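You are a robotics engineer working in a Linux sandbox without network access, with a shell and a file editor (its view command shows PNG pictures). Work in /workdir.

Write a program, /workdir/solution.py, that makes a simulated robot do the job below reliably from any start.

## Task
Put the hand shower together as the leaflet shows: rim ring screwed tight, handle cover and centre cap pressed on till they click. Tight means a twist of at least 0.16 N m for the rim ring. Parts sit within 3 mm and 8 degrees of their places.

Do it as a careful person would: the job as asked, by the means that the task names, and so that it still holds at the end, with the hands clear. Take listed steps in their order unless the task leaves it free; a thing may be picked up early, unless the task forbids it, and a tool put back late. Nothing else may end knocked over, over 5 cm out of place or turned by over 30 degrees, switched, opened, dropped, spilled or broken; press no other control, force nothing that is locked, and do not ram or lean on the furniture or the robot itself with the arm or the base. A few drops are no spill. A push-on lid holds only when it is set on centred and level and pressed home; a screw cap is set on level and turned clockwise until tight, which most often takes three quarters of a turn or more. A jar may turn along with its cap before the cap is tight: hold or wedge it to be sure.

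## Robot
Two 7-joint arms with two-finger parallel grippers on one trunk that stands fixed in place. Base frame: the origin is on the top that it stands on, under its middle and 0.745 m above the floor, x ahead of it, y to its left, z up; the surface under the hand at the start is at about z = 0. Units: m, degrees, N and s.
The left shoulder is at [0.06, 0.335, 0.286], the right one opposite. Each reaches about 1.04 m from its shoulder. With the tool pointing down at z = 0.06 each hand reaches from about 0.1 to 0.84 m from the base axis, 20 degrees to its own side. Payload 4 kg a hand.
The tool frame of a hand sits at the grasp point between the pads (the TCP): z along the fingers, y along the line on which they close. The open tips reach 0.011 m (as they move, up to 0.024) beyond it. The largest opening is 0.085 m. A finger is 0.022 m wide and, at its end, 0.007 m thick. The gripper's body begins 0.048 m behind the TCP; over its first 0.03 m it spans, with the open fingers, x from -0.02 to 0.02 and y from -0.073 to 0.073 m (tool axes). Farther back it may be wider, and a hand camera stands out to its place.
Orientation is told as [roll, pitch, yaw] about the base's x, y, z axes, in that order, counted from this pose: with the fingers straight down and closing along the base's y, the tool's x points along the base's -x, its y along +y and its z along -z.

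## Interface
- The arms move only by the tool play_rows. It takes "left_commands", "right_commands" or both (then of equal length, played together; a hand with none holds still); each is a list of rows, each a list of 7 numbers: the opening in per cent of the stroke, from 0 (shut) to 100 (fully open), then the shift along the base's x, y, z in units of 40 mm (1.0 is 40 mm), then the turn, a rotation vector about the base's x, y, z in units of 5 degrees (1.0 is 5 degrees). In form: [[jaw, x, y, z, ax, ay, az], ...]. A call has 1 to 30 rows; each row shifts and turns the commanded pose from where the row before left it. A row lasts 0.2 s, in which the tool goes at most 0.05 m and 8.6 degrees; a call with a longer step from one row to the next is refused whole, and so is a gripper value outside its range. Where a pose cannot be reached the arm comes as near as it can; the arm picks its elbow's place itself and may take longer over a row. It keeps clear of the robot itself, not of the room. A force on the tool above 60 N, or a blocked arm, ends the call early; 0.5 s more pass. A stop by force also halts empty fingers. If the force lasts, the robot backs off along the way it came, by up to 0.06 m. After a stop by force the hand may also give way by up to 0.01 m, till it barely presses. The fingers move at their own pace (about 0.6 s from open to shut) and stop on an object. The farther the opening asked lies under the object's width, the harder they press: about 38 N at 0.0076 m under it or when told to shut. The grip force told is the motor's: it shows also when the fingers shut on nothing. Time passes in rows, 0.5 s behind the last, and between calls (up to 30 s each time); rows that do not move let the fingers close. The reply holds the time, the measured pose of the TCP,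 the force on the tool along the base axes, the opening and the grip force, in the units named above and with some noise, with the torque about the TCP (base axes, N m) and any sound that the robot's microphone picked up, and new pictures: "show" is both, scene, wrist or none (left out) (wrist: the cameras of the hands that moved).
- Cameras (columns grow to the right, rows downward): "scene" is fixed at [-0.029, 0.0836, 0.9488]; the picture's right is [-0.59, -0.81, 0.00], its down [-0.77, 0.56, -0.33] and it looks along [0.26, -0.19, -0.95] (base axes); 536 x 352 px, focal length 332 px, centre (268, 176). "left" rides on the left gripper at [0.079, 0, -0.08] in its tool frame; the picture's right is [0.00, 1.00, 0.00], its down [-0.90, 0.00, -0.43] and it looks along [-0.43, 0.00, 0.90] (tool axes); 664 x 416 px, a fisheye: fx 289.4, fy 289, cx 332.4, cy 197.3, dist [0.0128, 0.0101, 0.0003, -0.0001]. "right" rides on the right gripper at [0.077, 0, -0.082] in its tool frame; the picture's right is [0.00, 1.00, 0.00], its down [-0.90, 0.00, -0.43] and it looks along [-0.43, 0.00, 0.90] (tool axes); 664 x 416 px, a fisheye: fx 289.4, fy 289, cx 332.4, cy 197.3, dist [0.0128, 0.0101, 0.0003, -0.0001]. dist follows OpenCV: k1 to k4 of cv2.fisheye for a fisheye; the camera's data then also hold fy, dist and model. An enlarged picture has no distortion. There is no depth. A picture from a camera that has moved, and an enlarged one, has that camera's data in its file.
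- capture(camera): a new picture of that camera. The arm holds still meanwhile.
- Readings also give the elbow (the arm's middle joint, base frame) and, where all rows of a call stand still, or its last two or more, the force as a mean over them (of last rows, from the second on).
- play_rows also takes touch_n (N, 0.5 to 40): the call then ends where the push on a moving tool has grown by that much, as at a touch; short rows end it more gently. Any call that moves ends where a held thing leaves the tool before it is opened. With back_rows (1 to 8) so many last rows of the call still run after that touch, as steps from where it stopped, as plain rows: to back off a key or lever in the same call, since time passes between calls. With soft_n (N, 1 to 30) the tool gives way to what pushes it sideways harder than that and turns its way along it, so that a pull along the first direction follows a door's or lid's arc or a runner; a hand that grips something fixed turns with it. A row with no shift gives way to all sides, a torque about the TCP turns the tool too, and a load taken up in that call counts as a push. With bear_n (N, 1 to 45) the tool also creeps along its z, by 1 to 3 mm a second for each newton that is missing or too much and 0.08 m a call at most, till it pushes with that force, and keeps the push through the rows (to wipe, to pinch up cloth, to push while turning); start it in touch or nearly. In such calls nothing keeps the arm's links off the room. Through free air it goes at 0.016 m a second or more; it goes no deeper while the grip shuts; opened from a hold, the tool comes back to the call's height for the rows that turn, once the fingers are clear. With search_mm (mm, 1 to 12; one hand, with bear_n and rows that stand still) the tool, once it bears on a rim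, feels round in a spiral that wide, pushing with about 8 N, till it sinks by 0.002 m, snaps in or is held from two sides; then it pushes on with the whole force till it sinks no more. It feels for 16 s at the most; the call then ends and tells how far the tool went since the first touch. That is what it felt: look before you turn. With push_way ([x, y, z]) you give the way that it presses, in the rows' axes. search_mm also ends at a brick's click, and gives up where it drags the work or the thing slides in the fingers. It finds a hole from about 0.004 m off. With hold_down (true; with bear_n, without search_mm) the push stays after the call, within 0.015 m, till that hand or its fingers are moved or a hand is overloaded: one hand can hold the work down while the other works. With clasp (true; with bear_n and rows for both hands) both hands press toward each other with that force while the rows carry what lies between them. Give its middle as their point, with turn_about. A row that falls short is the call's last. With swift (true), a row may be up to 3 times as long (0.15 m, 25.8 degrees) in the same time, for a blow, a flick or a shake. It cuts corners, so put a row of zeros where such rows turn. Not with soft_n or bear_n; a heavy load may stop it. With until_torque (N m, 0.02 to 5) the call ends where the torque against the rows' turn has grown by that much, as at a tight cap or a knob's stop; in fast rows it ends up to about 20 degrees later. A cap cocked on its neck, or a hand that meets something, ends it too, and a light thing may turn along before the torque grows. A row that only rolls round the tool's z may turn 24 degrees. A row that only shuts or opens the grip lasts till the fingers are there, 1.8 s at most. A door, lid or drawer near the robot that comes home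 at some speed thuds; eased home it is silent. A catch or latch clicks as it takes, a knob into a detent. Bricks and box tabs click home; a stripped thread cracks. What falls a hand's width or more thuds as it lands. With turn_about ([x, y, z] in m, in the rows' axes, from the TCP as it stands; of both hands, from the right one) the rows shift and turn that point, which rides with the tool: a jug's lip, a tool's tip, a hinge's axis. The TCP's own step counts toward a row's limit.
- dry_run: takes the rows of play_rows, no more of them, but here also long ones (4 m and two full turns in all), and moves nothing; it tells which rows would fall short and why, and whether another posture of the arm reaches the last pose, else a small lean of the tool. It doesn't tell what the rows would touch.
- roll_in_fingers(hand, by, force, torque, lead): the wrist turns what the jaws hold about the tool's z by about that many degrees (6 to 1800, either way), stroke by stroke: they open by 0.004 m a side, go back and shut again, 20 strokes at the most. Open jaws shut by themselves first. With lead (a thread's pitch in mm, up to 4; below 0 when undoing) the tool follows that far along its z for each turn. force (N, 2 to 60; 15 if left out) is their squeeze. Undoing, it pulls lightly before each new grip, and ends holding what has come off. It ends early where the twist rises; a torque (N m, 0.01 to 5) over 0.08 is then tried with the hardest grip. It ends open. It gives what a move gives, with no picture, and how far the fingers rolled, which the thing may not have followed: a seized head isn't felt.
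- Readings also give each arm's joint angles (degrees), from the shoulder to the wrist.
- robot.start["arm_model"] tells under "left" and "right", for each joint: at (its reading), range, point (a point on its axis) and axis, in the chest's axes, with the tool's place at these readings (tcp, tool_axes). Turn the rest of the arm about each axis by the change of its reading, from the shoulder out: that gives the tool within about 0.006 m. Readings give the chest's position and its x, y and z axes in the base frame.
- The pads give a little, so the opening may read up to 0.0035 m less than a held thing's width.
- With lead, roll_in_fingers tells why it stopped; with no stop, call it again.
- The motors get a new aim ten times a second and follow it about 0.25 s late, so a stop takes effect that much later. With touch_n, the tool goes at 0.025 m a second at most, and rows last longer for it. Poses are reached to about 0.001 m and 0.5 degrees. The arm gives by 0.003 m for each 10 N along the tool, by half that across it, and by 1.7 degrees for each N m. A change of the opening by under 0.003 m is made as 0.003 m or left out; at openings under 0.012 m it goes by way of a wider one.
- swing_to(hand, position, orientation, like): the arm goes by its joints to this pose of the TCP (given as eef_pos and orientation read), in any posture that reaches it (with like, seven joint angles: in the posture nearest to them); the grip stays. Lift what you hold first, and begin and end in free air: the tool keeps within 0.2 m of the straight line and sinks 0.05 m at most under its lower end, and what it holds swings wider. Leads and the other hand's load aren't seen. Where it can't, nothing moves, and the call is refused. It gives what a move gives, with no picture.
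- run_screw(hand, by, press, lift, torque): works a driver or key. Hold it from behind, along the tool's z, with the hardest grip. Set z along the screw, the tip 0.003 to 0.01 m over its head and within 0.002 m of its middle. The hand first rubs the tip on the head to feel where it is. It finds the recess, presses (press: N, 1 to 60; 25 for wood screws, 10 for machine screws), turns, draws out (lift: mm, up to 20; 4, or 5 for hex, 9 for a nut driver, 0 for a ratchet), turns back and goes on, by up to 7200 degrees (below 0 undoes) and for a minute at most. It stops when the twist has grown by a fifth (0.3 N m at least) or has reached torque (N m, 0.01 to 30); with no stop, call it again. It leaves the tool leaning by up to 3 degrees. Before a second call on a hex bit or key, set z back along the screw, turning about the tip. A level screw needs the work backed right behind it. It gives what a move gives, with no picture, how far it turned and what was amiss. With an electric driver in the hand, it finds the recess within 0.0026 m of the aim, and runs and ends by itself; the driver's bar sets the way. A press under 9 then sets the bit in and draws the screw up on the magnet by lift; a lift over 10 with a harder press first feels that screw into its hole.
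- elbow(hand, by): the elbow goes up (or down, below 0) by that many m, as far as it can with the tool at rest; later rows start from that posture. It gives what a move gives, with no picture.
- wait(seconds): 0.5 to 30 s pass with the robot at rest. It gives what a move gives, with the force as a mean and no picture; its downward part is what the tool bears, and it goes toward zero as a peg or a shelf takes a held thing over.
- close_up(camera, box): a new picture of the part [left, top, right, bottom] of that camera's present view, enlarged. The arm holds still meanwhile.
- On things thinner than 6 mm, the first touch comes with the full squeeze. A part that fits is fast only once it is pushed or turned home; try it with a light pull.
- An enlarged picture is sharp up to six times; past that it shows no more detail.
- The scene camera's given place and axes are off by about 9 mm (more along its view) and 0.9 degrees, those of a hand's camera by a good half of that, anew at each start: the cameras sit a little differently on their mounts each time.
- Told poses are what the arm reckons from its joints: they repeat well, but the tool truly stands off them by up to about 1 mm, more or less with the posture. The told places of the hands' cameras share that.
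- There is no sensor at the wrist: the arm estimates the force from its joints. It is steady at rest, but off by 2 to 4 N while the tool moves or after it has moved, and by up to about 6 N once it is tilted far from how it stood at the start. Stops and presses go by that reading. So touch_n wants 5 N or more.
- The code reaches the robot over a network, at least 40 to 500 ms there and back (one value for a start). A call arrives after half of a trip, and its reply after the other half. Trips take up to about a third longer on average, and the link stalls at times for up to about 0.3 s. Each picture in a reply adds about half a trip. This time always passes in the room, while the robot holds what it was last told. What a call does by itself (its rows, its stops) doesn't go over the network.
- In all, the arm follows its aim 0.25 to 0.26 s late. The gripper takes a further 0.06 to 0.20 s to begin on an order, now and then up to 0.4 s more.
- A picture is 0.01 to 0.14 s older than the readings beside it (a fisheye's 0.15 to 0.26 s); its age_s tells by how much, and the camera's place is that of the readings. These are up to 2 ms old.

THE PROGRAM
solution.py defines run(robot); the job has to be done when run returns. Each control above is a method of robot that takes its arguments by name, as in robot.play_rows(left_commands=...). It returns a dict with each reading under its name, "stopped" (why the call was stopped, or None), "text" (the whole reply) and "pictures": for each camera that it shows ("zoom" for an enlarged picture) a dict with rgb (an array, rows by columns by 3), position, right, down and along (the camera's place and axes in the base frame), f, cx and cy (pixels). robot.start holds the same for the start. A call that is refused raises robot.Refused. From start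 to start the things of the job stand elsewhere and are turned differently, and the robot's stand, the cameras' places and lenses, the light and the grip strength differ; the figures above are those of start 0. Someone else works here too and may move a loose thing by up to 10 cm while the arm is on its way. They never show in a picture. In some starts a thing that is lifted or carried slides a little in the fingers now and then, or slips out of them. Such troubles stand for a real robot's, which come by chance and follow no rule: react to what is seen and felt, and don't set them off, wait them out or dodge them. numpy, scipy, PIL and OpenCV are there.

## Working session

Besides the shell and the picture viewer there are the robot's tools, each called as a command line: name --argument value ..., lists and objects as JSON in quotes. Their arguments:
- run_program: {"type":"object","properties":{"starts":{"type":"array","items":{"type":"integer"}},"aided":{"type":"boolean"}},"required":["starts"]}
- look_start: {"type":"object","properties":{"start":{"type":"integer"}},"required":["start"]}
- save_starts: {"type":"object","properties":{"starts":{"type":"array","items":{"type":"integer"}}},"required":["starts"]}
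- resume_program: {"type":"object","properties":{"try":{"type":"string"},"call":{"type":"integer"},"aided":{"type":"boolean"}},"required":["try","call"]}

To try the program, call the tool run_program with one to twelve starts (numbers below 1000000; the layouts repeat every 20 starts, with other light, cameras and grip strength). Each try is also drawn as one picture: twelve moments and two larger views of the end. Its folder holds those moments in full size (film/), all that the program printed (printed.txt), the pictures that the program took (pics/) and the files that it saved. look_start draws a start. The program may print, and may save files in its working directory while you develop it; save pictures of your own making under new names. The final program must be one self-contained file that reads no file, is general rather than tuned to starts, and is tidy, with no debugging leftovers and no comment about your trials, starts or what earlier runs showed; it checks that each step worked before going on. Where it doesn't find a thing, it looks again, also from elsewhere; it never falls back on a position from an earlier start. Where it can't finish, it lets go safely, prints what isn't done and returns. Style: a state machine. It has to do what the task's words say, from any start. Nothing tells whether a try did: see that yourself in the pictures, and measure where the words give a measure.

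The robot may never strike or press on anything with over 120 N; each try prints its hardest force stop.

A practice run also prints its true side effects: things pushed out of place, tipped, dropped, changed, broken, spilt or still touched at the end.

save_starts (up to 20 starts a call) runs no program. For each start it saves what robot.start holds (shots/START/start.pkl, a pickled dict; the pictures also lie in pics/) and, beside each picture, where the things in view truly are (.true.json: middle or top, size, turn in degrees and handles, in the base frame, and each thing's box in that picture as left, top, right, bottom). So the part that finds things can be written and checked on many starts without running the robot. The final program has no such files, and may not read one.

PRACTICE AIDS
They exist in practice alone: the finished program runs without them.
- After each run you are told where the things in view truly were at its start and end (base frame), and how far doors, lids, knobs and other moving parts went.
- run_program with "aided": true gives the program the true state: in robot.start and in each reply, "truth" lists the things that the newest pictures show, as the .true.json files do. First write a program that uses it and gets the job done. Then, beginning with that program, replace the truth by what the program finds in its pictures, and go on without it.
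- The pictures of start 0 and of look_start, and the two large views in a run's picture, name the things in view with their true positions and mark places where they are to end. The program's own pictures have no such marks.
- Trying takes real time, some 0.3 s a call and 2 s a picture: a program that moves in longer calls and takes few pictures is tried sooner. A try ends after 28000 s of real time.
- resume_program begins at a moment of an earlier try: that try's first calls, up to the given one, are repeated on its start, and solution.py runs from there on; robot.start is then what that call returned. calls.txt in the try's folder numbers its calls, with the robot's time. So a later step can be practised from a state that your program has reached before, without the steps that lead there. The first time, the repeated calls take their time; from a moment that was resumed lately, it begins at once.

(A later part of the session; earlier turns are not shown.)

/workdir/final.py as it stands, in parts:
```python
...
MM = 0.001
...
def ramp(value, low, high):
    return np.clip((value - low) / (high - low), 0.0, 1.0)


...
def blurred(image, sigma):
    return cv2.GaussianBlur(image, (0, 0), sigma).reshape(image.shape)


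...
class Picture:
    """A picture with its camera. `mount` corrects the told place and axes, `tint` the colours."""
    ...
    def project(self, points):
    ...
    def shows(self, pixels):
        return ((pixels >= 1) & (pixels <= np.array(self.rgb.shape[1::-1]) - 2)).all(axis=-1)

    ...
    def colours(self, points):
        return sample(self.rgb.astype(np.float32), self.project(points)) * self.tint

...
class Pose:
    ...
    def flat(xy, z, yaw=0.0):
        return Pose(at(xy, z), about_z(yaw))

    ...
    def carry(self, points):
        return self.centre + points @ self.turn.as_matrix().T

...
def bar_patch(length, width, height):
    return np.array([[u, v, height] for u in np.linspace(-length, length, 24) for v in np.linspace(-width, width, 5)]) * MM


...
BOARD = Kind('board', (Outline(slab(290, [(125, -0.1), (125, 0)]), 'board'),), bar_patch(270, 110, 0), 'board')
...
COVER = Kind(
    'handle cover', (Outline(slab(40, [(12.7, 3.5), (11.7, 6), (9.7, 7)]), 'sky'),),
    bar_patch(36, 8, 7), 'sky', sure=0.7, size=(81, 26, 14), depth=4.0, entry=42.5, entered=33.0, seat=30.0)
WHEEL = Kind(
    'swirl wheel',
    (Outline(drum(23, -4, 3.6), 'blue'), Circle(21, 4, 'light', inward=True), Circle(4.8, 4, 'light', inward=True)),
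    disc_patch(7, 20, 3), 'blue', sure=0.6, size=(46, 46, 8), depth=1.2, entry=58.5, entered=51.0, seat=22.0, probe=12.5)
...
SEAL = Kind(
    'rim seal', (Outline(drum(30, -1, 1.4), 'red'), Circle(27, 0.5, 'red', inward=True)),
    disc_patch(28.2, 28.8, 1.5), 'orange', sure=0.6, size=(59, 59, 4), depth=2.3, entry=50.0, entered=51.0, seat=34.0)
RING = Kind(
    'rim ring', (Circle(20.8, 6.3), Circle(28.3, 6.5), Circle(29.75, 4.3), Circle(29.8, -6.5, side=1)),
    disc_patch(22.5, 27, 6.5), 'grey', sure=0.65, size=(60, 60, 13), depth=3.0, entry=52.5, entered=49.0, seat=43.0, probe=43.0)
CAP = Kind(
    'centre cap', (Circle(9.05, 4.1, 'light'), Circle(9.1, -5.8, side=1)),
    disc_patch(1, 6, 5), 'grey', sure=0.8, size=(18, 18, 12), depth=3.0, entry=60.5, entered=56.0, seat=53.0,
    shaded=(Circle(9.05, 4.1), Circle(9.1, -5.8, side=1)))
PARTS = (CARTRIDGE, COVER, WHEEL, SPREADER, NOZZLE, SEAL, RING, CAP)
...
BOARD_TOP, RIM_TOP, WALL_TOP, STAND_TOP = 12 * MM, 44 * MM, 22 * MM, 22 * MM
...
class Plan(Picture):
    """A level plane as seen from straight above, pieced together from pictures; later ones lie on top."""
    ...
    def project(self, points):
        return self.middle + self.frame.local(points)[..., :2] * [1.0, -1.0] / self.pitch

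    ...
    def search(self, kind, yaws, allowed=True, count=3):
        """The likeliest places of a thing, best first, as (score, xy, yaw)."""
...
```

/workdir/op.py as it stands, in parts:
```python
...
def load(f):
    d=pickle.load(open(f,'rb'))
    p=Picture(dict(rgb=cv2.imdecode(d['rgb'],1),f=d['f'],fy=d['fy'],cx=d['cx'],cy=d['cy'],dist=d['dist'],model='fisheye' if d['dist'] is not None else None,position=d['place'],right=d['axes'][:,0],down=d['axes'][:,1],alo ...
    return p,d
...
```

```bash
cd /workdir && cat op.py mont.py ed.py build.sh exp.sh; cat exp/base.py
```

```text
import pickle,glob,re as _re
exec(''.join(open(f).read() for f in sorted(glob.glob('/workdir/src/[1-6]0_*.py'))))
def load(f):
    d=pickle.load(open(f,'rb'))
    p=Picture(dict(rgb=cv2.imdecode(d['rgb'],1),f=d['f'],fy=d['fy'],cx=d['cx'],cy=d['cy'],dist=d['dist'],model='fisheye' if d['dist'] is not None else None,position=d['place'],right=d['axes'][:,0],down=d['axes'][:,1],along=d['axes'][:,2]),None,d['tint'])
    return p,d
def kind_of(f):
    tag=f.split('_')[-1][:-4]
    return next(k for k in PARTS if k.name.split()[0]+k.name.split()[1][0]==tag)
def mm(v,d=1): return np.round(np.asarray(v)*1000,d).tolist()
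def draw(p,shape,pose,col=(0,255,255),im=None):
    im=np.ascontiguousarray(p.rgb[...,::-1].copy()) if im is None else im
    for e in shape:
        for q in traced(p,e,pose)[1]:
            if abs(q).max()<1e4: cv2.circle(im,(int(q[0]*8),int(q[1]*8)),7,col,-1,cv2.LINE_AA,3)
    return im
import sys,cv2,numpy as np
def mont(files,out,cols=3,size=520,flip=True):
    ims=[]
    for f in files:
        i=cv2.imread(f) if isinstance(f,str) else f
        if flip: i=i[::-1,::-1]
        s=size/max(i.shape[:2]); i=cv2.resize(i,None,fx=s,fy=s,interpolation=cv2.INTER_AREA if s<1 else cv2.INTER_CUBIC)
        i=np.ascontiguousarray(i)
        if isinstance(f,str): cv2.putText(i,f.split('/')[-1][:-4],(4,14),0,0.45,(0,255,255),1)
        ims.append(i)
    h=max(i.shape[0] for i in ims); w=max(i.shape[1] for i in ims)
    ims=[cv2.copyMakeBorder(i,0,h-i.shape[0],0,w-i.shape[1],0) for i in ims]
    while len(ims)%cols: ims.append(np.zeros_like(ims[0]))
    cv2.imwrite(out,np.vstack([np.hstack(ims[r:r+cols]) for r in range(0,len(ims),cols)]))
if __name__=='__main__':
    mont(sys.argv[4:],'/workdir/v/'+sys.argv[1]+'.png',int(sys.argv[2]),int(sys.argv[3]))
def sub(p,a,b,n=1):
    s=open(p).read(); assert s.count(a)>=1,(p,a); assert n!=1 or s.count(a)==1,(p,a,s.count(a)); open(p,'w').write(s.replace(a,b))
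def between(p,a,b,new):
    s=open(p).read(); i=s.index(a); j=s.index(b,i) if b else len(s); open(p,'w').write(s[:i]+new+s[j:])
C,I,F,T,H,P,J,D=['/workdir/src/'+n+'.py' for n in '10_core 20_picture 30_fit 40_things 50_hand 60_plan 70_job 90_dev'.split()]
#!/bin/sh
# ./build.sh [final | "DROPS=2; ASSIST=True"]
cd /workdir
cat src/[1-7]0_*.py > final.py
if [ "$1" = final ]; then cp final.py solution.py; else cat final.py src/90_dev.py | sed "s/^#MODE/$1/" > solution.py; fi
python3 -m py_compile solution.py && wc -l solution.py
#!/bin/sh
cd /workdir
cat src/[1-6]0_*.py exp/base.py exp/$1.py > solution.py && python3 -m py_compile solution.py

T={}
class R_:
    def __init__(s,r): s._r=r; s.start=r.start; s.Refused=r.Refused; s.last=r.start
    def __getattr__(s,n):
        f=getattr(s._r,n)
        def g(**k):
            r=f(**k)
            if 'left_eef_pos' in r: s.last=r
            for t in r.get('truth') or []: T[t['name']]=t
            return r
        return g
def mm(v,d=1): return np.round(np.asarray(v)*1000,d).tolist()
def st(h,tag,name='rim seal',ref=(0,0)):
    t=T[name]; r=h.robot.last
    print(f"  {tag}: p={mm(h.place-at(ref,0))} tips={h.tips*1000:.1f} gap={h.gap*1000:.1f} ff={r[h.side+'_finger_force']} F={r[h.side+'_contact_force']} | {mm(np.array(t['centre'])-at(ref,0),0)} tilt {t['tilt']}",'LEFT' if 'left the tool' in r['text'] else ('STOP' if r['stopped'] else ''))
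def setup(robot,name='rim seal'):
    robot=R_(robot)
    for t in robot.start.get('truth') or []: T[t['name']]=t
    hands=[Hand(robot,'left'),Hand(robot,'right')]
    for h in hands: h.move(h.within(h.aim,far=.6),HIGH_Z)
    if name not in T:
        hands[1].park(); hands[0].swing(np.array([.3,-.05]),20.); robot.capture(camera='left')
    P=np.array(T[name]['centre'])
    h=min(hands,key=lambda h: strain(h,P,h.azimuth(P))+abs(h.span(P)-.45)*5)
    next(o for o in hands if o is not h).park()
    h.swing(h.within(P,far=.6),h.azimuth(P)); h.move(P[:2],.105,h.azimuth(P),rest=2); robot.capture(camera=h.side)
    return robot,h
def seal(): return np.array(T['rim seal']['centre']),T['rim seal']['tilt']
def best_hd(h,xy,hd): return min((hd,hd+180),key=lambda a:abs(h.roll(xy,a)))
def wall_pinch(h,xy,hd,floor):
    h.move(z=.075); h.move(xy,.075,hd,gap=.016); h.arrive(xy,floor+.012+tip_length(.016))
    h.lower(floor-.003+tip_length(.016),.002); h.grip(0.)
    ok=h.gap>.002
    h.move(z=h.aim[2]+.03,step=.01,rest=1); return ok and h.gap>.002
def reset(h,S):
    "seal back on the stand"
    for k in range(8):
        c,tilt=seal(); off=c[:2]-S
        if np.linalg.norm(off)<.002 and tilt<3 and c[2]<.023: return True
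        if c[2]<.016 and tilt<3:
            hd=h.azimuth(c); side=np.sign(way(hd+90)@off)
            if not wall_pinch(h,c[:2]+side*.0271*way(hd+90),hd,.012): st(h,'flat pinch failed',ref=S); continue
            c,tilt=seal(); xy=h.place[:2]+S-c[:2]; h.move(xy); h.arrive(xy,.06); h.lower(.04); h.grip(.014); h.move(z=.08,rest=1); continue
        low=bearing(off); xy=c[:2]-.0271*np.cos(np.radians(tilt))*way(low)
        ok=wall_pinch(h,xy,best_hd(h,xy,low+90),.022); st(h,f'high pinch {ok}',ref=S)
        if ok:
            c,tilt=seal(); spot=S+SPOT[0]; h.move(h.place[:2]+spot-c[:2]); h.move(z=.055); h.lower(.03,.002); h.grip(.016); h.move(z=.075,rest=1); st(h,'aside',ref=spot)
    return False
SPOT=[None]
def find_spot(S):
    b=T['hand shower board']; B=Pose.flat(b['centre'][:2],0,b['yaw'])
    if way(b['yaw']+90)@B.centre[:2]<0: B=Pose.flat(B.centre,0,b['yaw']+180)
    obs=[(np.array(t['centre'][:2]),max(t['size'][:2])/2) for n,t in T.items() if n not in('hand shower board','hand shower leaflet') and 'size' in t]
    c=[B.xy(u,v) for u in range(-250,-60,10) for v in range(-85,86,10)]
    SPOT[0]=max(c,key=lambda p:min(.065,min(np.linalg.norm(p-o)-r for o,r in obs))-.01*np.linalg.norm(p-S))-S
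def put_down(h,S):
    c,tilt=seal(); spot=S+SPOT[0]; h.move(h.place[:2]+spot-c[:2]); h.move(z=.055); h.lower(.03,.002); h.grip(.068); h.move(z=.075,rest=1)
```

```bash
cd /workdir && ls runs/033_start45/pics | head -8 && python3 mont.py a 2 664 $(ls runs/033_start45/pics/*.png | head -6)
```

```text
000_left.json
000_left.png
000_right.json
000_right.png
000_scene.json
000_scene.png
009_left.json
009_left.png
```

View /workdir/v/a.png

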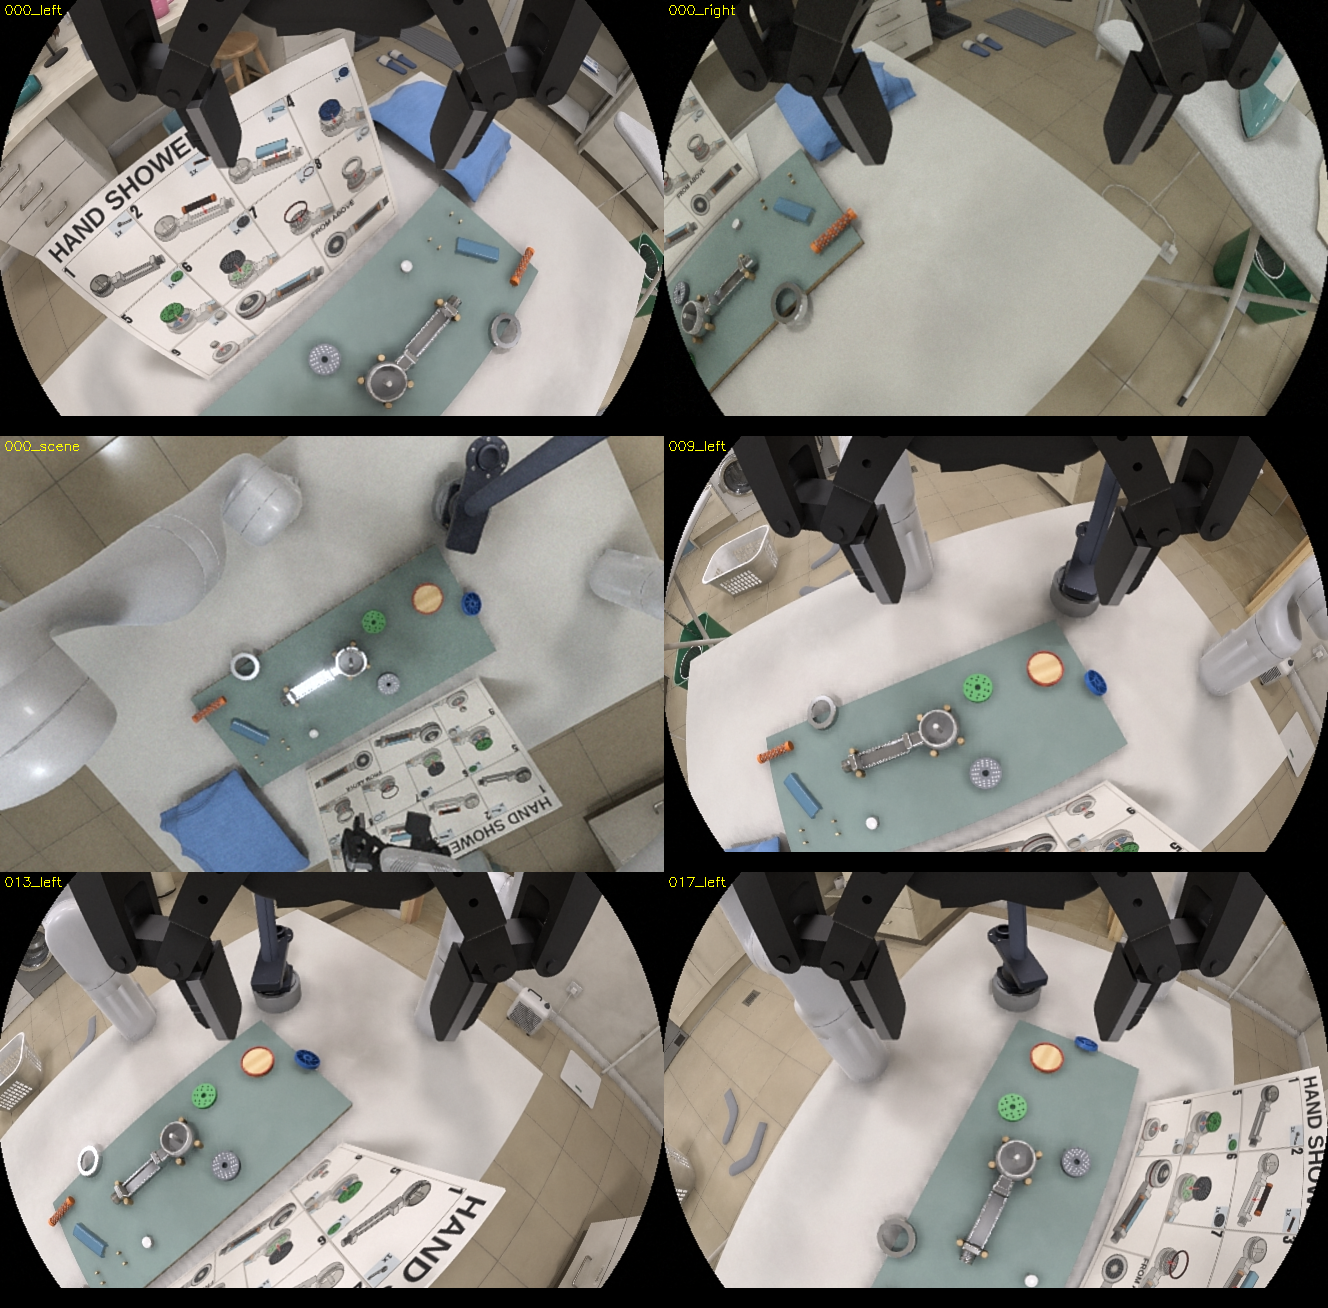

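```bash
cd /workdir && cat > t16.py <<'E'
from op import *
import json,sys
def pic(f):
    j=json.load(open(f[:-4]+'.json')); j['rgb']=cv2.imread(f)[...,::-1]; return j
for f in ['runs/033_start45/pics/009_left.png','runs/033_start45/pics/013_left.png']:
    j=pic(f); print({k:v for k,v in j.items() if k!='rgb'})
    break
E
python3 t16.py; ls shots | tr '\n' ' '; ls runs/033_start45/; grep -i -m3 wheel runs/033_start45/printed.txt; ls shots/5 shots/5/pics
```

```text
{'position': [0.3716, -0.0231, 0.4415], 'right': [0.3414, -0.9399, 0.0031], 'down': [-0.8486, -0.3068, 0.431], 'along': [-0.4042, -0.1498, -0.9024], 'f': 289.4, 'cx': 332.4, 'cy': 197.3, 'fy': 289.0, 'dist': [0.0128, 0.0101, 0.0003, -0.0001], 'model': 'fisheye', 'age_s': 0.199}
0 1 10 11 12 13 14 15 16 17 18 19 2 3 4 5 6 7 8 9 calls.txt
film
film.png
log.txt
pics
printed.txt
solution.py
shots/5:
pics
start.pkl

shots/5/pics:
000_left.json
000_left.png
000_left.true.json
000_right.json
000_right.png
000_right.true.json
000_scene.json
000_scene.png
000_scene.true.json
```

save_starts --starts '[100,101,102,103,104,105,106,107,108,109,110,111,112,113,114,115,116,117,118,119]'

```text
shots/100: start.pkl, pics/000_scene.true.json, pics/000_right.true.json, pics/000_left.true.json
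shots/101: start.pkl, pics/000_scene.true.json, pics/000_right.true.json, pics/000_left.true.json
shots/102: start.pkl, pics/000_scene.true.json, pics/000_right.true.json, pics/000_left.true.json
shots/103: start.pkl, pics/000_scene.true.json, pics/000_right.true.json, pics/000_left.true.json
shots/104: start.pkl, pics/000_scene.true.json, pics/000_right.true.json, pics/000_left.true.json
shots/105: start.pkl, pics/000_scene.true.json, pics/000_right.true.json, pics/000_left.true.json
shots/106: start.pkl, pics/000_scene.true.json, pics/000_right.true.json, pics/000_left.true.json
shots/107: start.pkl, pics/000_scene.true.json, pics/000_right.true.json, pics/000_left.true.json
shots/108: start.pkl, pics/000_scene.true.json, pics/000_right.true.json, pics/000_left.true.json
shots/109: start.pkl, pics/000_scene.true.json, pics/000_right.true.json, pics/000_left.true.json
shots/110: start.pkl, pics/000_scene.true.json, pics/000_right.true.json, pics/000_left.true.json
shots/111: start.pkl, pics/000_scene.true.json, pics/000_right.true.json, pics/000_left.true.json
shots/112: start.pkl, pics/000_scene.true.json, pics/000_right.true.json, pics/000_left.true.json
shots/113: start.pkl, pics/000_scene.true.json, pics/000_right.true.json, pics/000_left.true.json
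shots/114: start.pkl, pics/000_scene.true.json, pics/000_right.true.json, pics/000_left.true.json
shots/115: start.pkl, pics/000_scene.true.json, pics/000_right.true.json, pics/000_left.true.json
shots/116: start.pkl, pics/000_scene.true.json, pics/000_right.true.json, pics/000_left.true.json
shots/117: start.pkl, pics/000_scene.true.json, pics/000_right.true.json, pics/000_left.true.json
shots/118: start.pkl, pics/000_scene.true.json, pics/000_right.true.json, pics/000_left.true.json
shots/119: start.pkl, pics/000_scene.true.json, pics/000_right.true.json, pics/000_left.true.json
```

```bash
cd /workdir && cat > t17.py <<'E'
from op import *
import json,sys
rows=[]
for s in list(range(20))+list(range(100,120)):
    st=pickle.load(open(f'shots/{s}/start.pkl','rb'))
    tr={}
    for c in ('scene','left','right'):
        j=json.load(open(f'shots/{s}/pics/000_{c}.true.json'))
        for t in (j if isinstance(j,list) else j['things']): tr[t['name']]=t
    b=tr['hand shower board']; B=Pose.flat(b['centre'][:2],.012,b['yaw'])
    out=f'{s:4d} '
    for c in ('scene','left','right'):
        p=Picture(st['pictures'][c]); pts=B.carry(bar_patch(270,110,0)); ok=p.shows(p.project(pts))
        if ok.sum()<15: out+=' '*34; continue
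        col=p.colours(pts[ok]); r,g,bl=col.T; T=r+g+bl+12
        gr=(g-(r+bl)/2)/T; k=gr>np.percentile(gr,40)
        out+=f' | {c[0]} T{np.median(T[k]):4.0f} g{np.median(gr[k]):+.3f} r{np.median(((r-g)/T)[k]):+.3f} b{np.median(((bl-r)/T)[k]):+.3f}'
    tl={n.split()[-1][:4]:(t['tilt'],round(t['centre'][2]*1000)) for n,t in tr.items() if any(n==k.name for k in PARTS) and (t['tilt']>1 and n!='bead cartridge')}
    print(out,tl)
E
python3 t17.py
```

```text
   0  | s T 404 g+0.033 r-0.030 b-0.006 | l T 392 g+0.032 r-0.031 b-0.003 | r T 468 g+0.032 r-0.023 b-0.019 {'whee': (33, 15)}
   1  | s T 370 g+0.036 r-0.042 b+0.013 | l T 406 g+0.033 r-0.033 b+0.000 | r T 417 g+0.035 r-0.043 b+0.017 {}
   2  | s T 333 g+0.023 r-0.025 b+0.003 | l T 458 g+0.025 r-0.030 b+0.011 | r T 346 g+0.028 r-0.038 b+0.018 {'whee': (25, 13)}
   3  | s T 408 g+0.035 r-0.045 b+0.021 | l T 428 g+0.029 r-0.037 b+0.017 | r T 424 g+0.029 r-0.040 b+0.023 {'whee': (21, 11)}
   4  | s T 400 g+0.035 r-0.032 b-0.005 | l T 557 g+0.030 r-0.029 b-0.001 | r T 516 g+0.029 r-0.028 b-0.001 {'whee': (28, 14)}
   5  | s T 360 g+0.027 r-0.016 b-0.022 | l T 473 g+0.023 r-0.027 b+0.007 | r T 438 g+0.029 r-0.024 b-0.011 {'whee': (34, 15)}
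   6  | s T 523 g+0.037 r-0.018 b-0.037 | l T 618 g+0.046 r-0.026 b-0.039 | r T 585 g+0.032 r-0.011 b-0.042 {}
   7  | s T 358 g+0.030 r-0.040 b+0.021 | l T 468 g+0.028 r-0.040 b+0.024 | r T 442 g+0.030 r-0.043 b+0.028 {}
   8  | s T 351 g+0.032 r-0.037 b+0.010 | l T 448 g+0.030 r-0.039 b+0.018 | r T 393 g+0.029 r-0.043 b+0.028 {'whee': (33, 15)}
   9  | s T 311 g+0.035 r-0.037 b+0.004 | l T 436 g+0.038 r-0.041 b+0.007 | r T 401 g+0.033 r-0.025 b-0.016 {'whee': (20, 11)}
  10  | s T 340 g+0.030 r-0.026 b-0.007 | l T 385 g+0.025 r-0.037 b+0.024 | r T 404 g+0.026 r-0.028 b+0.005 {}
  11  | s T 361 g+0.032 r-0.040 b+0.016 | l T 448 g+0.028 r-0.035 b+0.015 | r T 385 g+0.030 r-0.037 b+0.014 {}
  12  | s T 373 g+0.029 r-0.028 b-0.003 | l T 504 g+0.025 r-0.018 b-0.012 | r T 433 g+0.030 r-0.031 b+0.003 {'whee': (32, 15)}
  13  | s T 383 g+0.031 r-0.044 b+0.025 | l T 276 g+0.029 r-0.033 b+0.008 | r T 378 g+0.031 r-0.028 b-0.006 {}
  14  | s T 328 g+0.037 r-0.038 b+0.001 | l T 513 g+0.030 r-0.028 b-0.004 | r T 430 g+0.031 r-0.030 b-0.006 {}
  15  | s T 310 g+0.037 r-0.046 b+0.020 | l T 460 g+0.032 r-0.036 b+0.009 | r T 489 g+0.026 r-0.035 b+0.018 {'whee': (28, 14)}
  16  | s T 292 g+0.036 r-0.054 b+0.034                                   | r T 440 g+0.034 r-0.048 b+0.028 {}
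  17  | s T 365 g+0.035 r-0.042 b+0.015 | l T 484 g+0.024 r-0.008 b-0.030 | r T 439 g+0.032 r-0.037 b+0.010 {'whee': (22, 12)}
  18  | s T 329 g+0.033 r-0.037 b+0.008 | l T 410 g+0.031 r-0.035 b+0.008 | r T 398 g+0.036 r-0.052 b+0.031 {}
  19  | s T 383 g+0.030 r-0.041 b+0.022 | l T 439 g+0.026 r-0.033 b+0.013 | r T 429 g+0.033 r-0.046 b+0.028 {}
 100  | s T 366 g+0.041 r-0.037 b-0.009 | l T 411 g+0.042 r-0.035 b-0.015 | r T 462 g+0.032 r-0.017 b-0.030 {'whee': (33, 15)}
 101  | s T 343 g+0.034 r-0.047 b+0.025 | l T 385 g+0.033 r-0.043 b+0.021 | r T 429 g+0.034 r-0.069 b+0.069 {}
 102  | s T 361 g+0.036 r-0.047 b+0.024 | l T 478 g+0.033 r-0.039 b+0.013 | r T 428 g+0.035 r-0.047 b+0.025 {'whee': (25, 13)}
 103  | s T 346 g+0.035 r-0.033 b-0.006 | l T 416 g+0.026 r-0.020 b-0.011 | r T 388 g+0.029 r-0.027 b-0.005 {'whee': (21, 11)}
 104  | s T 361 g+0.036 r-0.034 b-0.005 | l T 434 g+0.031 r-0.025 b-0.012 | r T 441 g+0.032 r-0.036 b+0.010 {'whee': (28, 14)}
 105  | s T 386 g+0.035 r-0.037 b+0.001 | l T 512 g+0.026 r-0.013 b-0.026 | r T 438 g+0.032 r-0.019 b-0.027 {'whee': (34, 15)}
 106  | s T 369 g+0.032 r-0.039 b+0.013 | l T 444 g+0.030 r-0.039 b+0.018 | r T 429 g+0.029 r-0.033 b+0.009 {}
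 107  | s T 345 g+0.033 r-0.061 b+0.057 | l T 485 g+0.026 r-0.040 b+0.029 | r T 491 g+0.026 r-0.044 b+0.036 {}
 108  | s T 380 g+0.034 r-0.043 b+0.015 | l T 400 g+0.039 r-0.035 b-0.009 | r T 448 g+0.033 r-0.029 b-0.008 {'whee': (33, 15)}
 109  | s T 300 g+0.034 r-0.010 b-0.046 | l T 366 g+0.039 r-0.026 b-0.026 | r T 392 g+0.037 r-0.031 b-0.012 {'whee': (20, 11)}
 110  | s T 340 g+0.048 r-0.052 b+0.008 | l T 498 g+0.027 r-0.017 b-0.020 | r T 457 g+0.025 r-0.016 b-0.019 {}
 111  | s T 309 g+0.036 r-0.037 b+0.002 | l T 382 g+0.042 r-0.052 b+0.020 | r T 350 g+0.036 r-0.032 b-0.009 {}
 112  | s T 354 g+0.021 r-0.010 b-0.024 | l T 361 g+0.030 r-0.038 b+0.014 | r T 409 g+0.029 r-0.031 b+0.006 {'whee': (32, 15)}
 113  | s T 322 g+0.035 r-0.032 b-0.008 | l T 407 g+0.030 r-0.014 b-0.031 | r T 435 g+0.029 r-0.020 b-0.021 {}
 114  | s T 390 g+0.037 r-0.040 b+0.004 | l T 462 g+0.033 r-0.038 b+0.010 | r T 423 g+0.035 r-0.035 b+0.000 {}
 115  | s T 351 g+0.031 r-0.034 b+0.007 | l T 423 g+0.025 r-0.020 b-0.010 | r T 423 g+0.028 r-0.036 b+0.016 {'whee': (28, 14)}
 116  | s T 342 g+0.042 r-0.044 b+0.002 | l T 448 g+0.030 r-0.043 b+0.028 | r T 456 g+0.032 r-0.040 b+0.017 {}
 117  | s T 427 g+0.025 r-0.042 b+0.033 | l T 546 g+0.023 r-0.044 b+0.041 | r T 445 g+0.022 r-0.042 b+0.041 {'whee': (22, 12)}
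 118  | s T 383 g+0.026 r-0.017 b-0.019 | l T 477 g+0.028 r-0.021 b-0.013 | r T 406 g+0.026 r-0.024 b-0.004 {}
 119  | s T 402 g+0.030 r-0.041 b+0.022 | l T 468 g+0.029 r-0.045 b+0.031 | r T 507 g+0.028 r-0.040 b+0.025 {}
```

```bash
cd /workdir && cat > t16.py <<'E'
from op import *
import json,sys,os,time
def pic(f):
    j=json.load(open(f[:-4]+'.json')); j['rgb']=cv2.imread(f)[...,::-1]; return j
def truth(s):
    tr={}
    for c in ('scene','left','right'):
        j=json.load(open(f'shots/{s%20}/pics/000_{c}.true.json'))
        for t in (j if isinstance(j,list) else j['things']): tr[t['name']]=t
    return tr
cases=[]
for d in sorted(glob.glob('runs/02[5-7]_*')+glob.glob('runs/03[23]_*')):
    fs=sorted(glob.glob(d+'/pics/00[1-9]_left.png')+glob.glob(d+'/pics/01[0-2]_left.png'))
    if fs: cases.append((d,int(d.split('start')[1]),pic(fs[0])))
for s in range(100,120):
    cases.append((f'scene{s}',s,pickle.load(open(f'shots/{s}/start.pkl','rb'))['pictures']['scene']))
import op
_shade=shade_of
for d,s,data in cases:
    b=truth(s)['hand shower board']; p=Picture(data); out=f'{d[-14:]:14s}'
    B=Pose.flat(b['centre'][:2],.012,b['yaw'])
    def chroma(pts):
        r,g,bl=p.colours(pts).T; T=r+g+bl+12; return np.median((g-(r+bl)/2)/T),np.median((r-g)/T)
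    ring=np.vstack([B.carry(bar_patch(290,10,0)+[0,v,0]) for v in (-.15,)]+[B.carry(bar_patch(10,120,0)+[u,0,0]) for u in (-.32,.32)])
    out+=' board g%+.3f r%+.3f'%chroma(B.carry(bar_patch(270,110,0)))+' round g%+.3f r%+.3f'%chroma(ring)
    plan=Plan([p],Pose.flat((.35,0.),BOARD_TOP),(.55,.65),5*MM)
    r,g,bl=np.moveaxis(blurred(plan.rgb,.8),-1,0); T=r+g+bl+12; green=(g-(r+bl)/2)/T; red=(r-g)/T
    for lo,hi,r0,r1 in ((.01,.035,0,-.02),(0.,.015,.03,.01),(.008,.023,.03,.01),(.016,.031,.03,.01)):
        plan.shades['board']=(ramp(green,lo,hi)*ramp(red,r0,r1))[...,None]
        sc,xy,yaw=plan.search(BOARD,np.arange(0.,180.,3.),count=1)[0]
        out+=f' | {sc:.2f} {np.linalg.norm(xy-B.centre[:2])*1000:3.0f}'
    print(out)
E
python3 t16.py
```

```text
ns/025_start20 board g+0.039 r-0.028 round g+0.012 r+0.017 | 0.75  11 | 0.69   5 | 0.80   5 | 0.81   5
ns/025_start21 board g+0.028 r-0.026 round g+0.004 r+0.020 | 0.49   4 | 0.76   4 | 0.75   4 | 0.54   4
ns/026_start22 board g+0.033 r-0.031 round g+0.008 r+0.009 | 0.75   3 | 0.79   4 | 0.86   4 | 0.82   3
ns/026_start23 board g+0.031 r-0.030 round g+0.007 r+0.015 | 0.64  12 | 0.78  12 | 0.81  12 | 0.73  12
ns/026_start24 board g+0.035 r-0.047 round g+0.011 r-0.001 | 0.74  14 | 0.57   9 | 0.80   9 | 0.76   9
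ns/026_start25 board g+0.031 r-0.048 round g+0.006 r-0.000 | 0.60   7 | 0.73   6 | 0.76   7 | 0.68   6
ns/026_start28 board g+0.028 r-0.035 round g+0.002 r+0.013 | 0.47   7 | 0.75  10 | 0.73  10 | 0.51   7
ns/026_start32 board g+0.033 r-0.040 round g+0.009 r+0.007 | 0.78  11 | 0.81  11 | 0.88  11 | 0.82  14
ns/026_start33 board g+0.030 r-0.046 round g+0.007 r+0.001 | 0.65   7 | 0.78   5 | 0.83   7 | 0.73   7
ns/026_start36 board g+0.035 r-0.025 round g+0.011 r+0.019 | 0.74   7 | 0.79  11 | 0.82  11 | 0.80  11
ns/027_start21 board g+0.028 r-0.026 round g+0.004 r+0.020 | 0.49   4 | 0.76   4 | 0.75   4 | 0.55   4
ns/027_start24 board g+0.034 r-0.047 round g+0.011 r-0.002 | 0.74  14 | 0.57   9 | 0.80   9 | 0.76   9
ns/032_start21 board g+0.028 r-0.026 round g+0.004 r+0.020 | 0.49   4 | 0.76   4 | 0.75   4 | 0.55   4
ns/032_start24 board g+0.034 r-0.047 round g+0.011 r-0.002 | 0.74  14 | 0.57   9 | 0.80   9 | 0.76   9
ns/033_start40 board g+0.026 r-0.024 round g+0.002 r+0.022 | 0.38  11 | 0.78  11 | 0.73  11 | 0.40  11
ns/033_start42 board g+0.032 r-0.041 round g+0.008 r+0.003 | 0.73   7 | 0.80   3 | 0.88   3 | 0.82   7
ns/033_start43 board g+0.031 r-0.048 round g+0.008 r-0.005 | 0.67  17 | 0.73  10 | 0.83  10 | 0.76  17
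ns/033_start45 board g+0.020 r-0.033 round g-0.003 r+0.013 | 0.23   2 | 0.77   4 | 0.54   2 | 0.11   2
ns/033_start46 board g+0.030 r-0.039 round g+0.007 r+0.006 | 0.65   4 | 0.79   4 | 0.84   4 | 0.75   4
ns/033_start47 board g+0.029 r-0.040 round g+0.005 r+0.006 | 0.50   8 | 0.73   8 | 0.75   8 | 0.54   3
ns/033_start48 board g+0.028 r-0.050 round g+0.005 r-0.005 | 0.50   8 | 0.74   5 | 0.75   9 | 0.54   8
ns/033_start49 board g+0.030 r-0.042 round g+0.007 r+0.003 | 0.66  14 | 0.87  12 | 0.87  14 | 0.75  14
ns/033_start50 board g+0.034 r-0.023 round g+0.007 r+0.024 | 0.67   9 | 0.73   9 | 0.76   9 | 0.73   9
ns/033_start52 board g+0.030 r-0.027 round g+0.004 r+0.013 | 0.56  15 | 0.87  15 | 0.83  15 | 0.65  15
ns/033_start53 board g+0.031 r-0.039 round g+0.007 r+0.007 | 0.70   0 | 0.74   5 | 0.84   5 | 0.79   5
ns/033_start56 board g+0.031 r-0.048 round g+0.007 r-0.004 | 0.64   5 | 0.69   7 | 0.82   5 | 0.74   5
scene100       board g+0.037 r-0.032 round g+0.010 r+0.004 | 0.46  39 | 0.58  35 | 0.55  35 | 0.51  39
scene101       board g+0.033 r-0.045 round g+0.008 r+0.002 | 0.75  17 | 0.76  18 | 0.82  21 | 0.77  18
scene102       board g+0.034 r-0.042 round g+0.007 r+0.005 | 0.75  14 | 0.80  11 | 0.84  14 | 0.78  14
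scene103       board g+0.033 r-0.030 round g+0.007 r+0.015 | 0.66  14 | 0.75  18 | 0.74  12 | 0.69   7
scene104       board g+0.033 r-0.031 round g+0.006 r+0.015 | 0.73  18 | 0.82  18 | 0.82  22 | 0.76  18
scene105       board g+0.033 r-0.033 round g+0.007 r+0.012 | 0.76  24 | 0.79  22 | 0.83  24 | 0.80  24
scene106       board g+0.031 r-0.037 round g+0.004 r+0.011 | 0.67  13 | 0.83  13 | 0.83  13 | 0.75  13
scene107       board g+0.031 r-0.059 round g+0.008 r-0.013 | 0.49  18 | 0.47  18 | 0.59  16 | 0.53  18
scene108       board g+0.033 r-0.041 round g+0.006 r+0.007 | 0.70   3 | 0.81   2 | 0.82   2 | 0.76   3
scene109       board g+0.033 r-0.008 round g+0.004 r+0.040 | 0.20  14 | 0.73   9 | 0.69   9 | 0.63   9
scene110       board g+0.045 r-0.049 round g+0.020 r-0.010 | 0.79  29 | 0.43 509 | 0.43  18 | 0.74  29
scene111       board g+0.034 r-0.034 round g+0.009 r+0.011 | 0.75  12 | 0.72  14 | 0.81   9 | 0.77   9
scene112       board g+0.017 r-0.004 round g-0.006 r+0.041 | 0.04  76 | 0.52  18 | 0.41  15 | 0.13  15
scene113       board g+0.033 r-0.029 round g+0.007 r+0.018 | 0.70  11 | 0.74   7 | 0.79  14 | 0.74  11
scene114       board g+0.035 r-0.037 round g+0.008 r+0.009 | 0.62  11 | 0.67   4 | 0.72   4 | 0.65   8
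scene115       board g+0.029 r-0.031 round g+0.003 r+0.016 | 0.49  11 | 0.72  11 | 0.68  11 | 0.57  11
scene116       board g+0.040 r-0.041 round g+0.014 r+0.008 | 0.79  15 | 0.39 427 | 0.72  16 | 0.78  16
scene117       board g+0.023 r-0.039 round g-0.001 r+0.005 | 0.43  28 | 0.85  33 | 0.78  33 | 0.40  28
scene118       board g+0.025 r-0.016 round g-0.001 r+0.024 | 0.29  11 | 0.73   7 | 0.68   6 | 0.41   6
scene119       board g+0.028 r-0.039 round g+0.003 r+0.006 | 0.47  14 | 0.72  14 | 0.71  17 | 0.50  14
```

```bash
cd /workdir && for s in 40 42 43 46 47 48 49 50 52 53 56; do echo "== $s"; grep -E "DROP|SURVEY d|INSPECT d|SKIPPED|TROUBLE" runs/033_start$s/log.txt | grep -E "cover" | grep -v "slipped out" | cut -c1-170 | head -9; done
```

```text
== 40
[56 120s] TROUBLE handle cover the move ended early (out of reach)
[58 122s] TROUBLE handle cover the move ended early (out of reach)
[60 124s] TROUBLE handle cover the move ended early (out of reach)
[62 126s] TROUBLE handle cover the move ended early (out of reach)
[64 128s] TROUBLE handle cover the move ended early (out of reach)
[66 129s] TROUBLE handle cover the move ended early (out of reach)
[68 131s] TROUBLE handle cover the move ended early (out of reach)
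[70 133s] TROUBLE handle cover the move ended early (out of reach)
[72 135s] TROUBLE handle cover the move ended early (out of reach)
== 42
[133 238s]   DROP handle cover at body [-3.0, 3.0]
[137 243s]   SURVEY d022 handle cover ok got [229.0, -208.0] yaw -45 true [229.0, -209.0, 19.0] tilt 180 yaw -45.0
[144 262s]   INSPECT d023 handle cover WRONG views 2 got [231.9, -211.7, 22.0] 8 true [229.0, -209.0, 19.0] 180 body [-16.0, -76.0]
[144 262s] SKIPPED handle cover
== 43
[76 147s]   SURVEY d015 handle cover ok got [352.0, -116.0] yaw 105 true [353.0, -117.0, 19.0] tilt 0 yaw 103.0
[78 153s]   INSPECT d016 handle cover ok views 1 got [352.5, -117.3, 19.0] 0 true [353.0, -117.0, 19.0] 0 body [7.0, 77.0]
[88 171s]   DROP handle cover at body [70.0, 21.0]
[93 176s]   SURVEY d019 handle cover ok got [354.0, -197.0] yaw 0 true [354.0, -197.0, 34.0] tilt 22 yaw -2.0
[97 183s]   INSPECT d020 handle cover ok views 2 got [353.7, -196.9, 31.8] 21 true [354.0, -197.0, 34.0] 22 body [65.0, 21.0]
[113 211s]   INSPECT d023 handle cover ok views 1 got [398.8, -163.0, 19.0] 0 true [399.0, -163.0, 19.0] 0 body [73.0, 77.0]
[127 232s]   DROP handle cover at body [-21.0, 5.0]
[132 237s]   SURVEY d026 handle cover ok got [228.0, -128.0] yaw 75 true [229.0, -130.0, 19.0] tilt 180 yaw 72.0
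[136 244s]   INSPECT d027 handle cover WRONG views 2 got [229.3, -125.4, 19.6] 9 true [229.0, -130.0, 19.0] 180 body [-71.0, -20.0]
== 46
[93 199s]   DROP handle cover at body [11.0, 0.0]
[97 204s]   SURVEY d016 handle cover ok got [318.0, -140.0] yaw 37 true [320.0, -141.0, 42.0] tilt 38 yaw -136.0
[101 212s]   INSPECT d017 handle cover ok views 2 got [320.3, -140.9, 42.4] 38 true [320.0, -141.0, 42.0] 38 body [1.0, 37.0]
[119 242s]   INSPECT d020 handle cover ok views 1 got [393.8, -173.8, 19.0] 0 true [394.0, -174.0, 19.0] 0 body [76.0, 66.0]
[129 260s]   DROP handle cover at body [-184.0, -14.0]
[134 266s]   SURVEY d023 handle cover WRONG got [698.0, -307.0] yaw -30 true [75.0, -21.0, 19.0] tilt 163 yaw -78.0
[138 276s]   INSPECT d024 handle cover WRONG views 2 got None None true [75.0, -21.0, 19.0] 163 body [-257.0, -53.0]
[138 276s] SKIPPED handle cover
== 47
[108 238s]   DROP handle cover at body [-29.0, -45.0]
[112 244s]   SURVEY d020 handle cover ok got [245.0, -149.0] yaw 7 true [247.0, -149.0, 19.0] tilt 0 yaw -173.0
[114 250s]   INSPECT d021 handle cover ok views 1 got [246.7, -149.3, 19.0] 0 true [247.0, -149.0, 19.0] 0 body [-45.0, -70.0]
[128 273s]   DROP handle cover at body [-5.0, 24.0]
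[132 279s]   SURVEY d023 handle cover ok got [266.0, -109.0] yaw 75 true [266.0, -111.0, 19.0] tilt 180 yaw -106.0
[136 287s]   INSPECT d024 handle cover WRONG views 2 got [266.8, -106.6, 20.3] 12 true [266.0, -111.0, 19.0] 180 body [-59.0, -30.0]
[136 287s] SKIPPED handle cover
== 48
== 49
[49 95s] TROUBLE handle cover it found no way there; nothing moved
[78 147s]   DROP handle cover at body [9.0, -25.0]
[83 152s]   SURVEY d015 handle cover ok got [301.0, -205.0] yaw -30 true [301.0, -205.0, 19.0] tilt 180 yaw 151.0
[87 160s]   INSPECT d016 handle cover WRONG views 2 got None None true [301.0, -205.0, 19.0] 180 body [33.0, -72.0]
[87 160s] SKIPPED handle cover
== 50
[96 202s]   DROP handle cover at body [127.0, 19.0]
[101 211s]   SURVEY d017 handle cover ok got [474.0, -213.0] yaw 75 true [473.0, -213.0, 19.0] tilt 180 yaw 74.0
[105 222s]   INSPECT d018 handle cover WRONG views 2 got None None true [473.0, -213.0, 19.0] 180 body [160.0, 46.0]
[105 222s] SKIPPED handle cover
== 52
[57 105s]   INSPECT d006 handle cover WRONG views 2 got None None true [152.0, -248.0, 19.0] 0 body [123.0, -88.0]
[71 132s]   DROP handle cover at body [-21.0, 22.0]
[75 138s]   SURVEY d009 handle cover ok got [179.0, -59.0] yaw 37 true [178.0, -62.0, 19.0] tilt 180 yaw -144.0
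[79 146s]   INSPECT d010 handle cover WRONG views 2 got None None true [178.0, -62.0, 19.0] 180 body [-63.0, -62.0]
[79 146s] SKIPPED handle cover
== 53
[162 310s]   DROP handle cover at body [19.0, 11.0]
[166 315s]   SURVEY d032 handle cover ok got [210.0, -49.0] yaw 68 true [215.0, -54.0, 42.0] tilt 35 yaw 58.0
[170 323s]   INSPECT d033 handle cover ok views 2 got [214.2, -53.7, 40.6] 35 true [215.0, -54.0, 42.0] 35 body [30.0, -25.0]
[184 348s]   INSPECT d036 handle cover ok views 1 got [222.5, 81.6, 19.0] 0 true [223.0, 81.0, 19.0] 0 body [-105.0, -17.0]
[198 368s]   DROP handle cover at body [-34.0, 8.0]
[202 374s]   SURVEY d038 handle cover ok got [302.0, 20.0] yaw -67 true [303.0, 18.0, 19.0] tilt 180 yaw 109.0
[206 383s]   INSPECT d039 handle cover WRONG views 2 got [301.6, 23.2, 21.1] 10 true [303.0, 18.0, 19.0] 180 body [-42.0, 63.0]
[206 383s] SKIPPED handle cover
== 56
[161 295s]   DROP handle cover at body [125.0, 13.0]
[165 300s]   SURVEY d030 handle cover ok got [270.0, -124.0] yaw -22 true [266.0, -125.0, 27.0] tilt 168 yaw -25.0
[169 308s]   INSPECT d031 handle cover WRONG views 2 got [268.6, -124.9, 32.2] 18 true [266.0, -125.0, 27.0] 168 body [100.0, 26.0]
[169 308s] SKIPPED handle cover
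```

```bash
cd /workdir && for s in 40 42 43 46 47 48 49 50 52 53 56; do echo "== $s: lifts $(grep -cE '\] pick .* -> (ALIGN|SET_ASIDE)' runs/033_start$s/log.txt) drops $(grep -c DROP runs/033_start$s/log.txt) slipped $(grep -c 'TROUBLE.*slipped' runs/033_start$s/log.txt)"; grep TROUBLE runs/033_start$s/log.txt | grep -v slipped | sed 's/^\[[^]]*\] TROUBLE //' | sort | uniq -c | cut -c1-120; done; grep -n -B3 -A1 "TROUBLE.*slipped" runs/032_start21/log.txt | cut -c1-250
```

```text
== 40: lifts 23 drops 10 slipped 10
      4 bead cartridge it found no way there; nothing moved
      5 bead cartridge the move ended early (out of reach)
      9 centre cap the fingers met something on their way down
     10 handle cover the move ended early (out of reach)
      4 nozzle plate the fingers met something on their way down
      1 swirl wheel the fingers did not close on it
== 42: lifts 48 drops 11 slipped 11
      1 centre cap it does not go in
      2 centre cap the shower body is not where it was
      5 centre cap the shower body is not where the board has it
== 43: lifts 43 drops 10 slipped 17
      1 rim seal the fingers did not close on it
      1 swirl wheel the fingers did not close on it
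== 46: lifts 23 drops 12 slipped 12
      8 centre cap the move ended early (out of reach)
      1 rim ring it is not where it was seen
      1 rim ring the fingers did not close on it
      2 rim seal it does not go in
      2 rim seal it is not where it was seen
== 47: lifts 65 drops 9 slipped 9
      1 swirl wheel the fingers did not close on it
== 48: lifts 1 drops 1 slipped 1
      1 bead cartridge row 8 steps farther than a row can; nothing moved
      5 bead cartridge the move ended early (out of reach)
== 49: lifts 23 drops 9 slipped 9
      1 handle cover it found no way there; nothing moved
      1 nozzle plate it is not where it was seen
      1 nozzle plate the fingers did not close on it
      1 swirl wheel the fingers did not close on it
== 50: lifts 18 drops 8 slipped 9
      8 centre cap it lies out of reach
      1 rim ring it is not where it was seen
      1 rim ring the fingers did not close on it
== 52: lifts 48 drops 12 slipped 12
     10 bead cartridge the move ended early (out of reach)
      1 rim ring the fingers met something on their way down
== 53: lifts 47 drops 10 slipped 10
      9 bead cartridge the fingers met something on their way down
      4 centre cap the fingers did not close on it
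      2 centre cap the fingers met something on their way down
      3 centre cap the move ended early (out of reach)
      1 rim ring the fingers met something on their way down
      1 rim ring the place for it is taken
      3 swirl wheel the place for it is taken
== 56: lifts 39 drops 11 slipped 11
      9 bead cartridge the fingers met something on their way down
      6 centre cap the fingers met something on their way down
      1 centre cap the move ended early (stopped in row 4 (left hand): the arm was blocked (arm near the robot's body); 
      1 centre cap the place for it is taken
      1 rim ring the place for it is taken
```

```bash
cd /workdir && cat > lg.sh <<'E'
#!/bin/sh
# lg.sh run_start pattern [width]
grep -vE "^\[[0-9]+ [0-9]+s\] +(fit|lower|play_rows|swing_to|roll_in)" runs/$1/log.txt | grep -E "$2" | sed -E 's/\.0([],])/\1/g; s/, /,/g; s/bead cartridge/CART/; s/handle cover/COVER/; s/swirl wheel/WHEEL/; s/spreader plate/SPR/; s/nozzle plate/NOZ/; s/rim seal/SEAL/; s/rim ring/RING/; s/centre cap/CAP/' | cut -c1-${3:-190}
E
chmod +x lg.sh; grep -n "slipped" runs/033_start43/log.txt | grep -E "!!" | cut -c1-220; echo; grep -B4 "TROUBLE.*slipped" runs/032_start21/log.txt | cut -c1-220 | head -30; grep -c . runs/032_start21/log.txt; grep -n "left the tool" runs/033_start*/log.txt | cut -c1-60 | awk -F: '{print $1}' | uniq -c
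```

```text
27:[71 140s] pick handle cover -> !! it slipped out of the fingers | r [349.5, -103.6, 66.5] hd -77 gap 0.0  TRUE [353.0, -117.0, 19.0] tilt 0 yaw 103.0
157:[294 528s] find_seat spreader plate -> !! it slipped out of the fingers | r [239.5, -122.5, 104.9] hd -39 gap 30.0 seat [292.7, -166.2, 30.0] TRUE [257.0, -75.0, 24.0] tilt 160 yaw 50.0
236:[451 791s] pick rim seal -> !! it slipped out of the fingers | l [193.6, -0.6, 63.1] hd -75 gap 0.0  TRUE [220.0, 8.0, 14.0] tilt 0 yaw -113.0
305:[585 1019s] pick rim seal -> !! it slipped out of the fingers | l [225.4, -134.8, 78.1] hd -104 gap 0.0  TRUE [209.0, -130.0, 26.0] tilt 26 yaw -106.0
371:[715 1243s] pick rim seal -> !! it slipped out of the fingers | l [274.0, -56.9, 83.0] hd -60 gap 0.0  TRUE [259.0, -65.0, 25.0] tilt 23 yaw 7.0
428:[832 1450s] pick rim seal -> !! it slipped out of the fingers | l [260.9, -75.6, 109.6] hd -45 gap 0.0  TRUE [273.0, -69.0, 28.0] tilt 0 yaw 58.0
484:[930 1626s] set_aside rim ring -> !! it slipped out of the fingers | l [365.8, -168.3, 122.5] hd -27 gap 0.0  TRUE [350.0, -163.0, 29.0] tilt 20 yaw 147.0

209
      7 runs/033_start43/log.txt
      1 runs/033_start46/log.txt
      1 runs/033_start47/log.txt
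      1 runs/033_start50/log.txt
```

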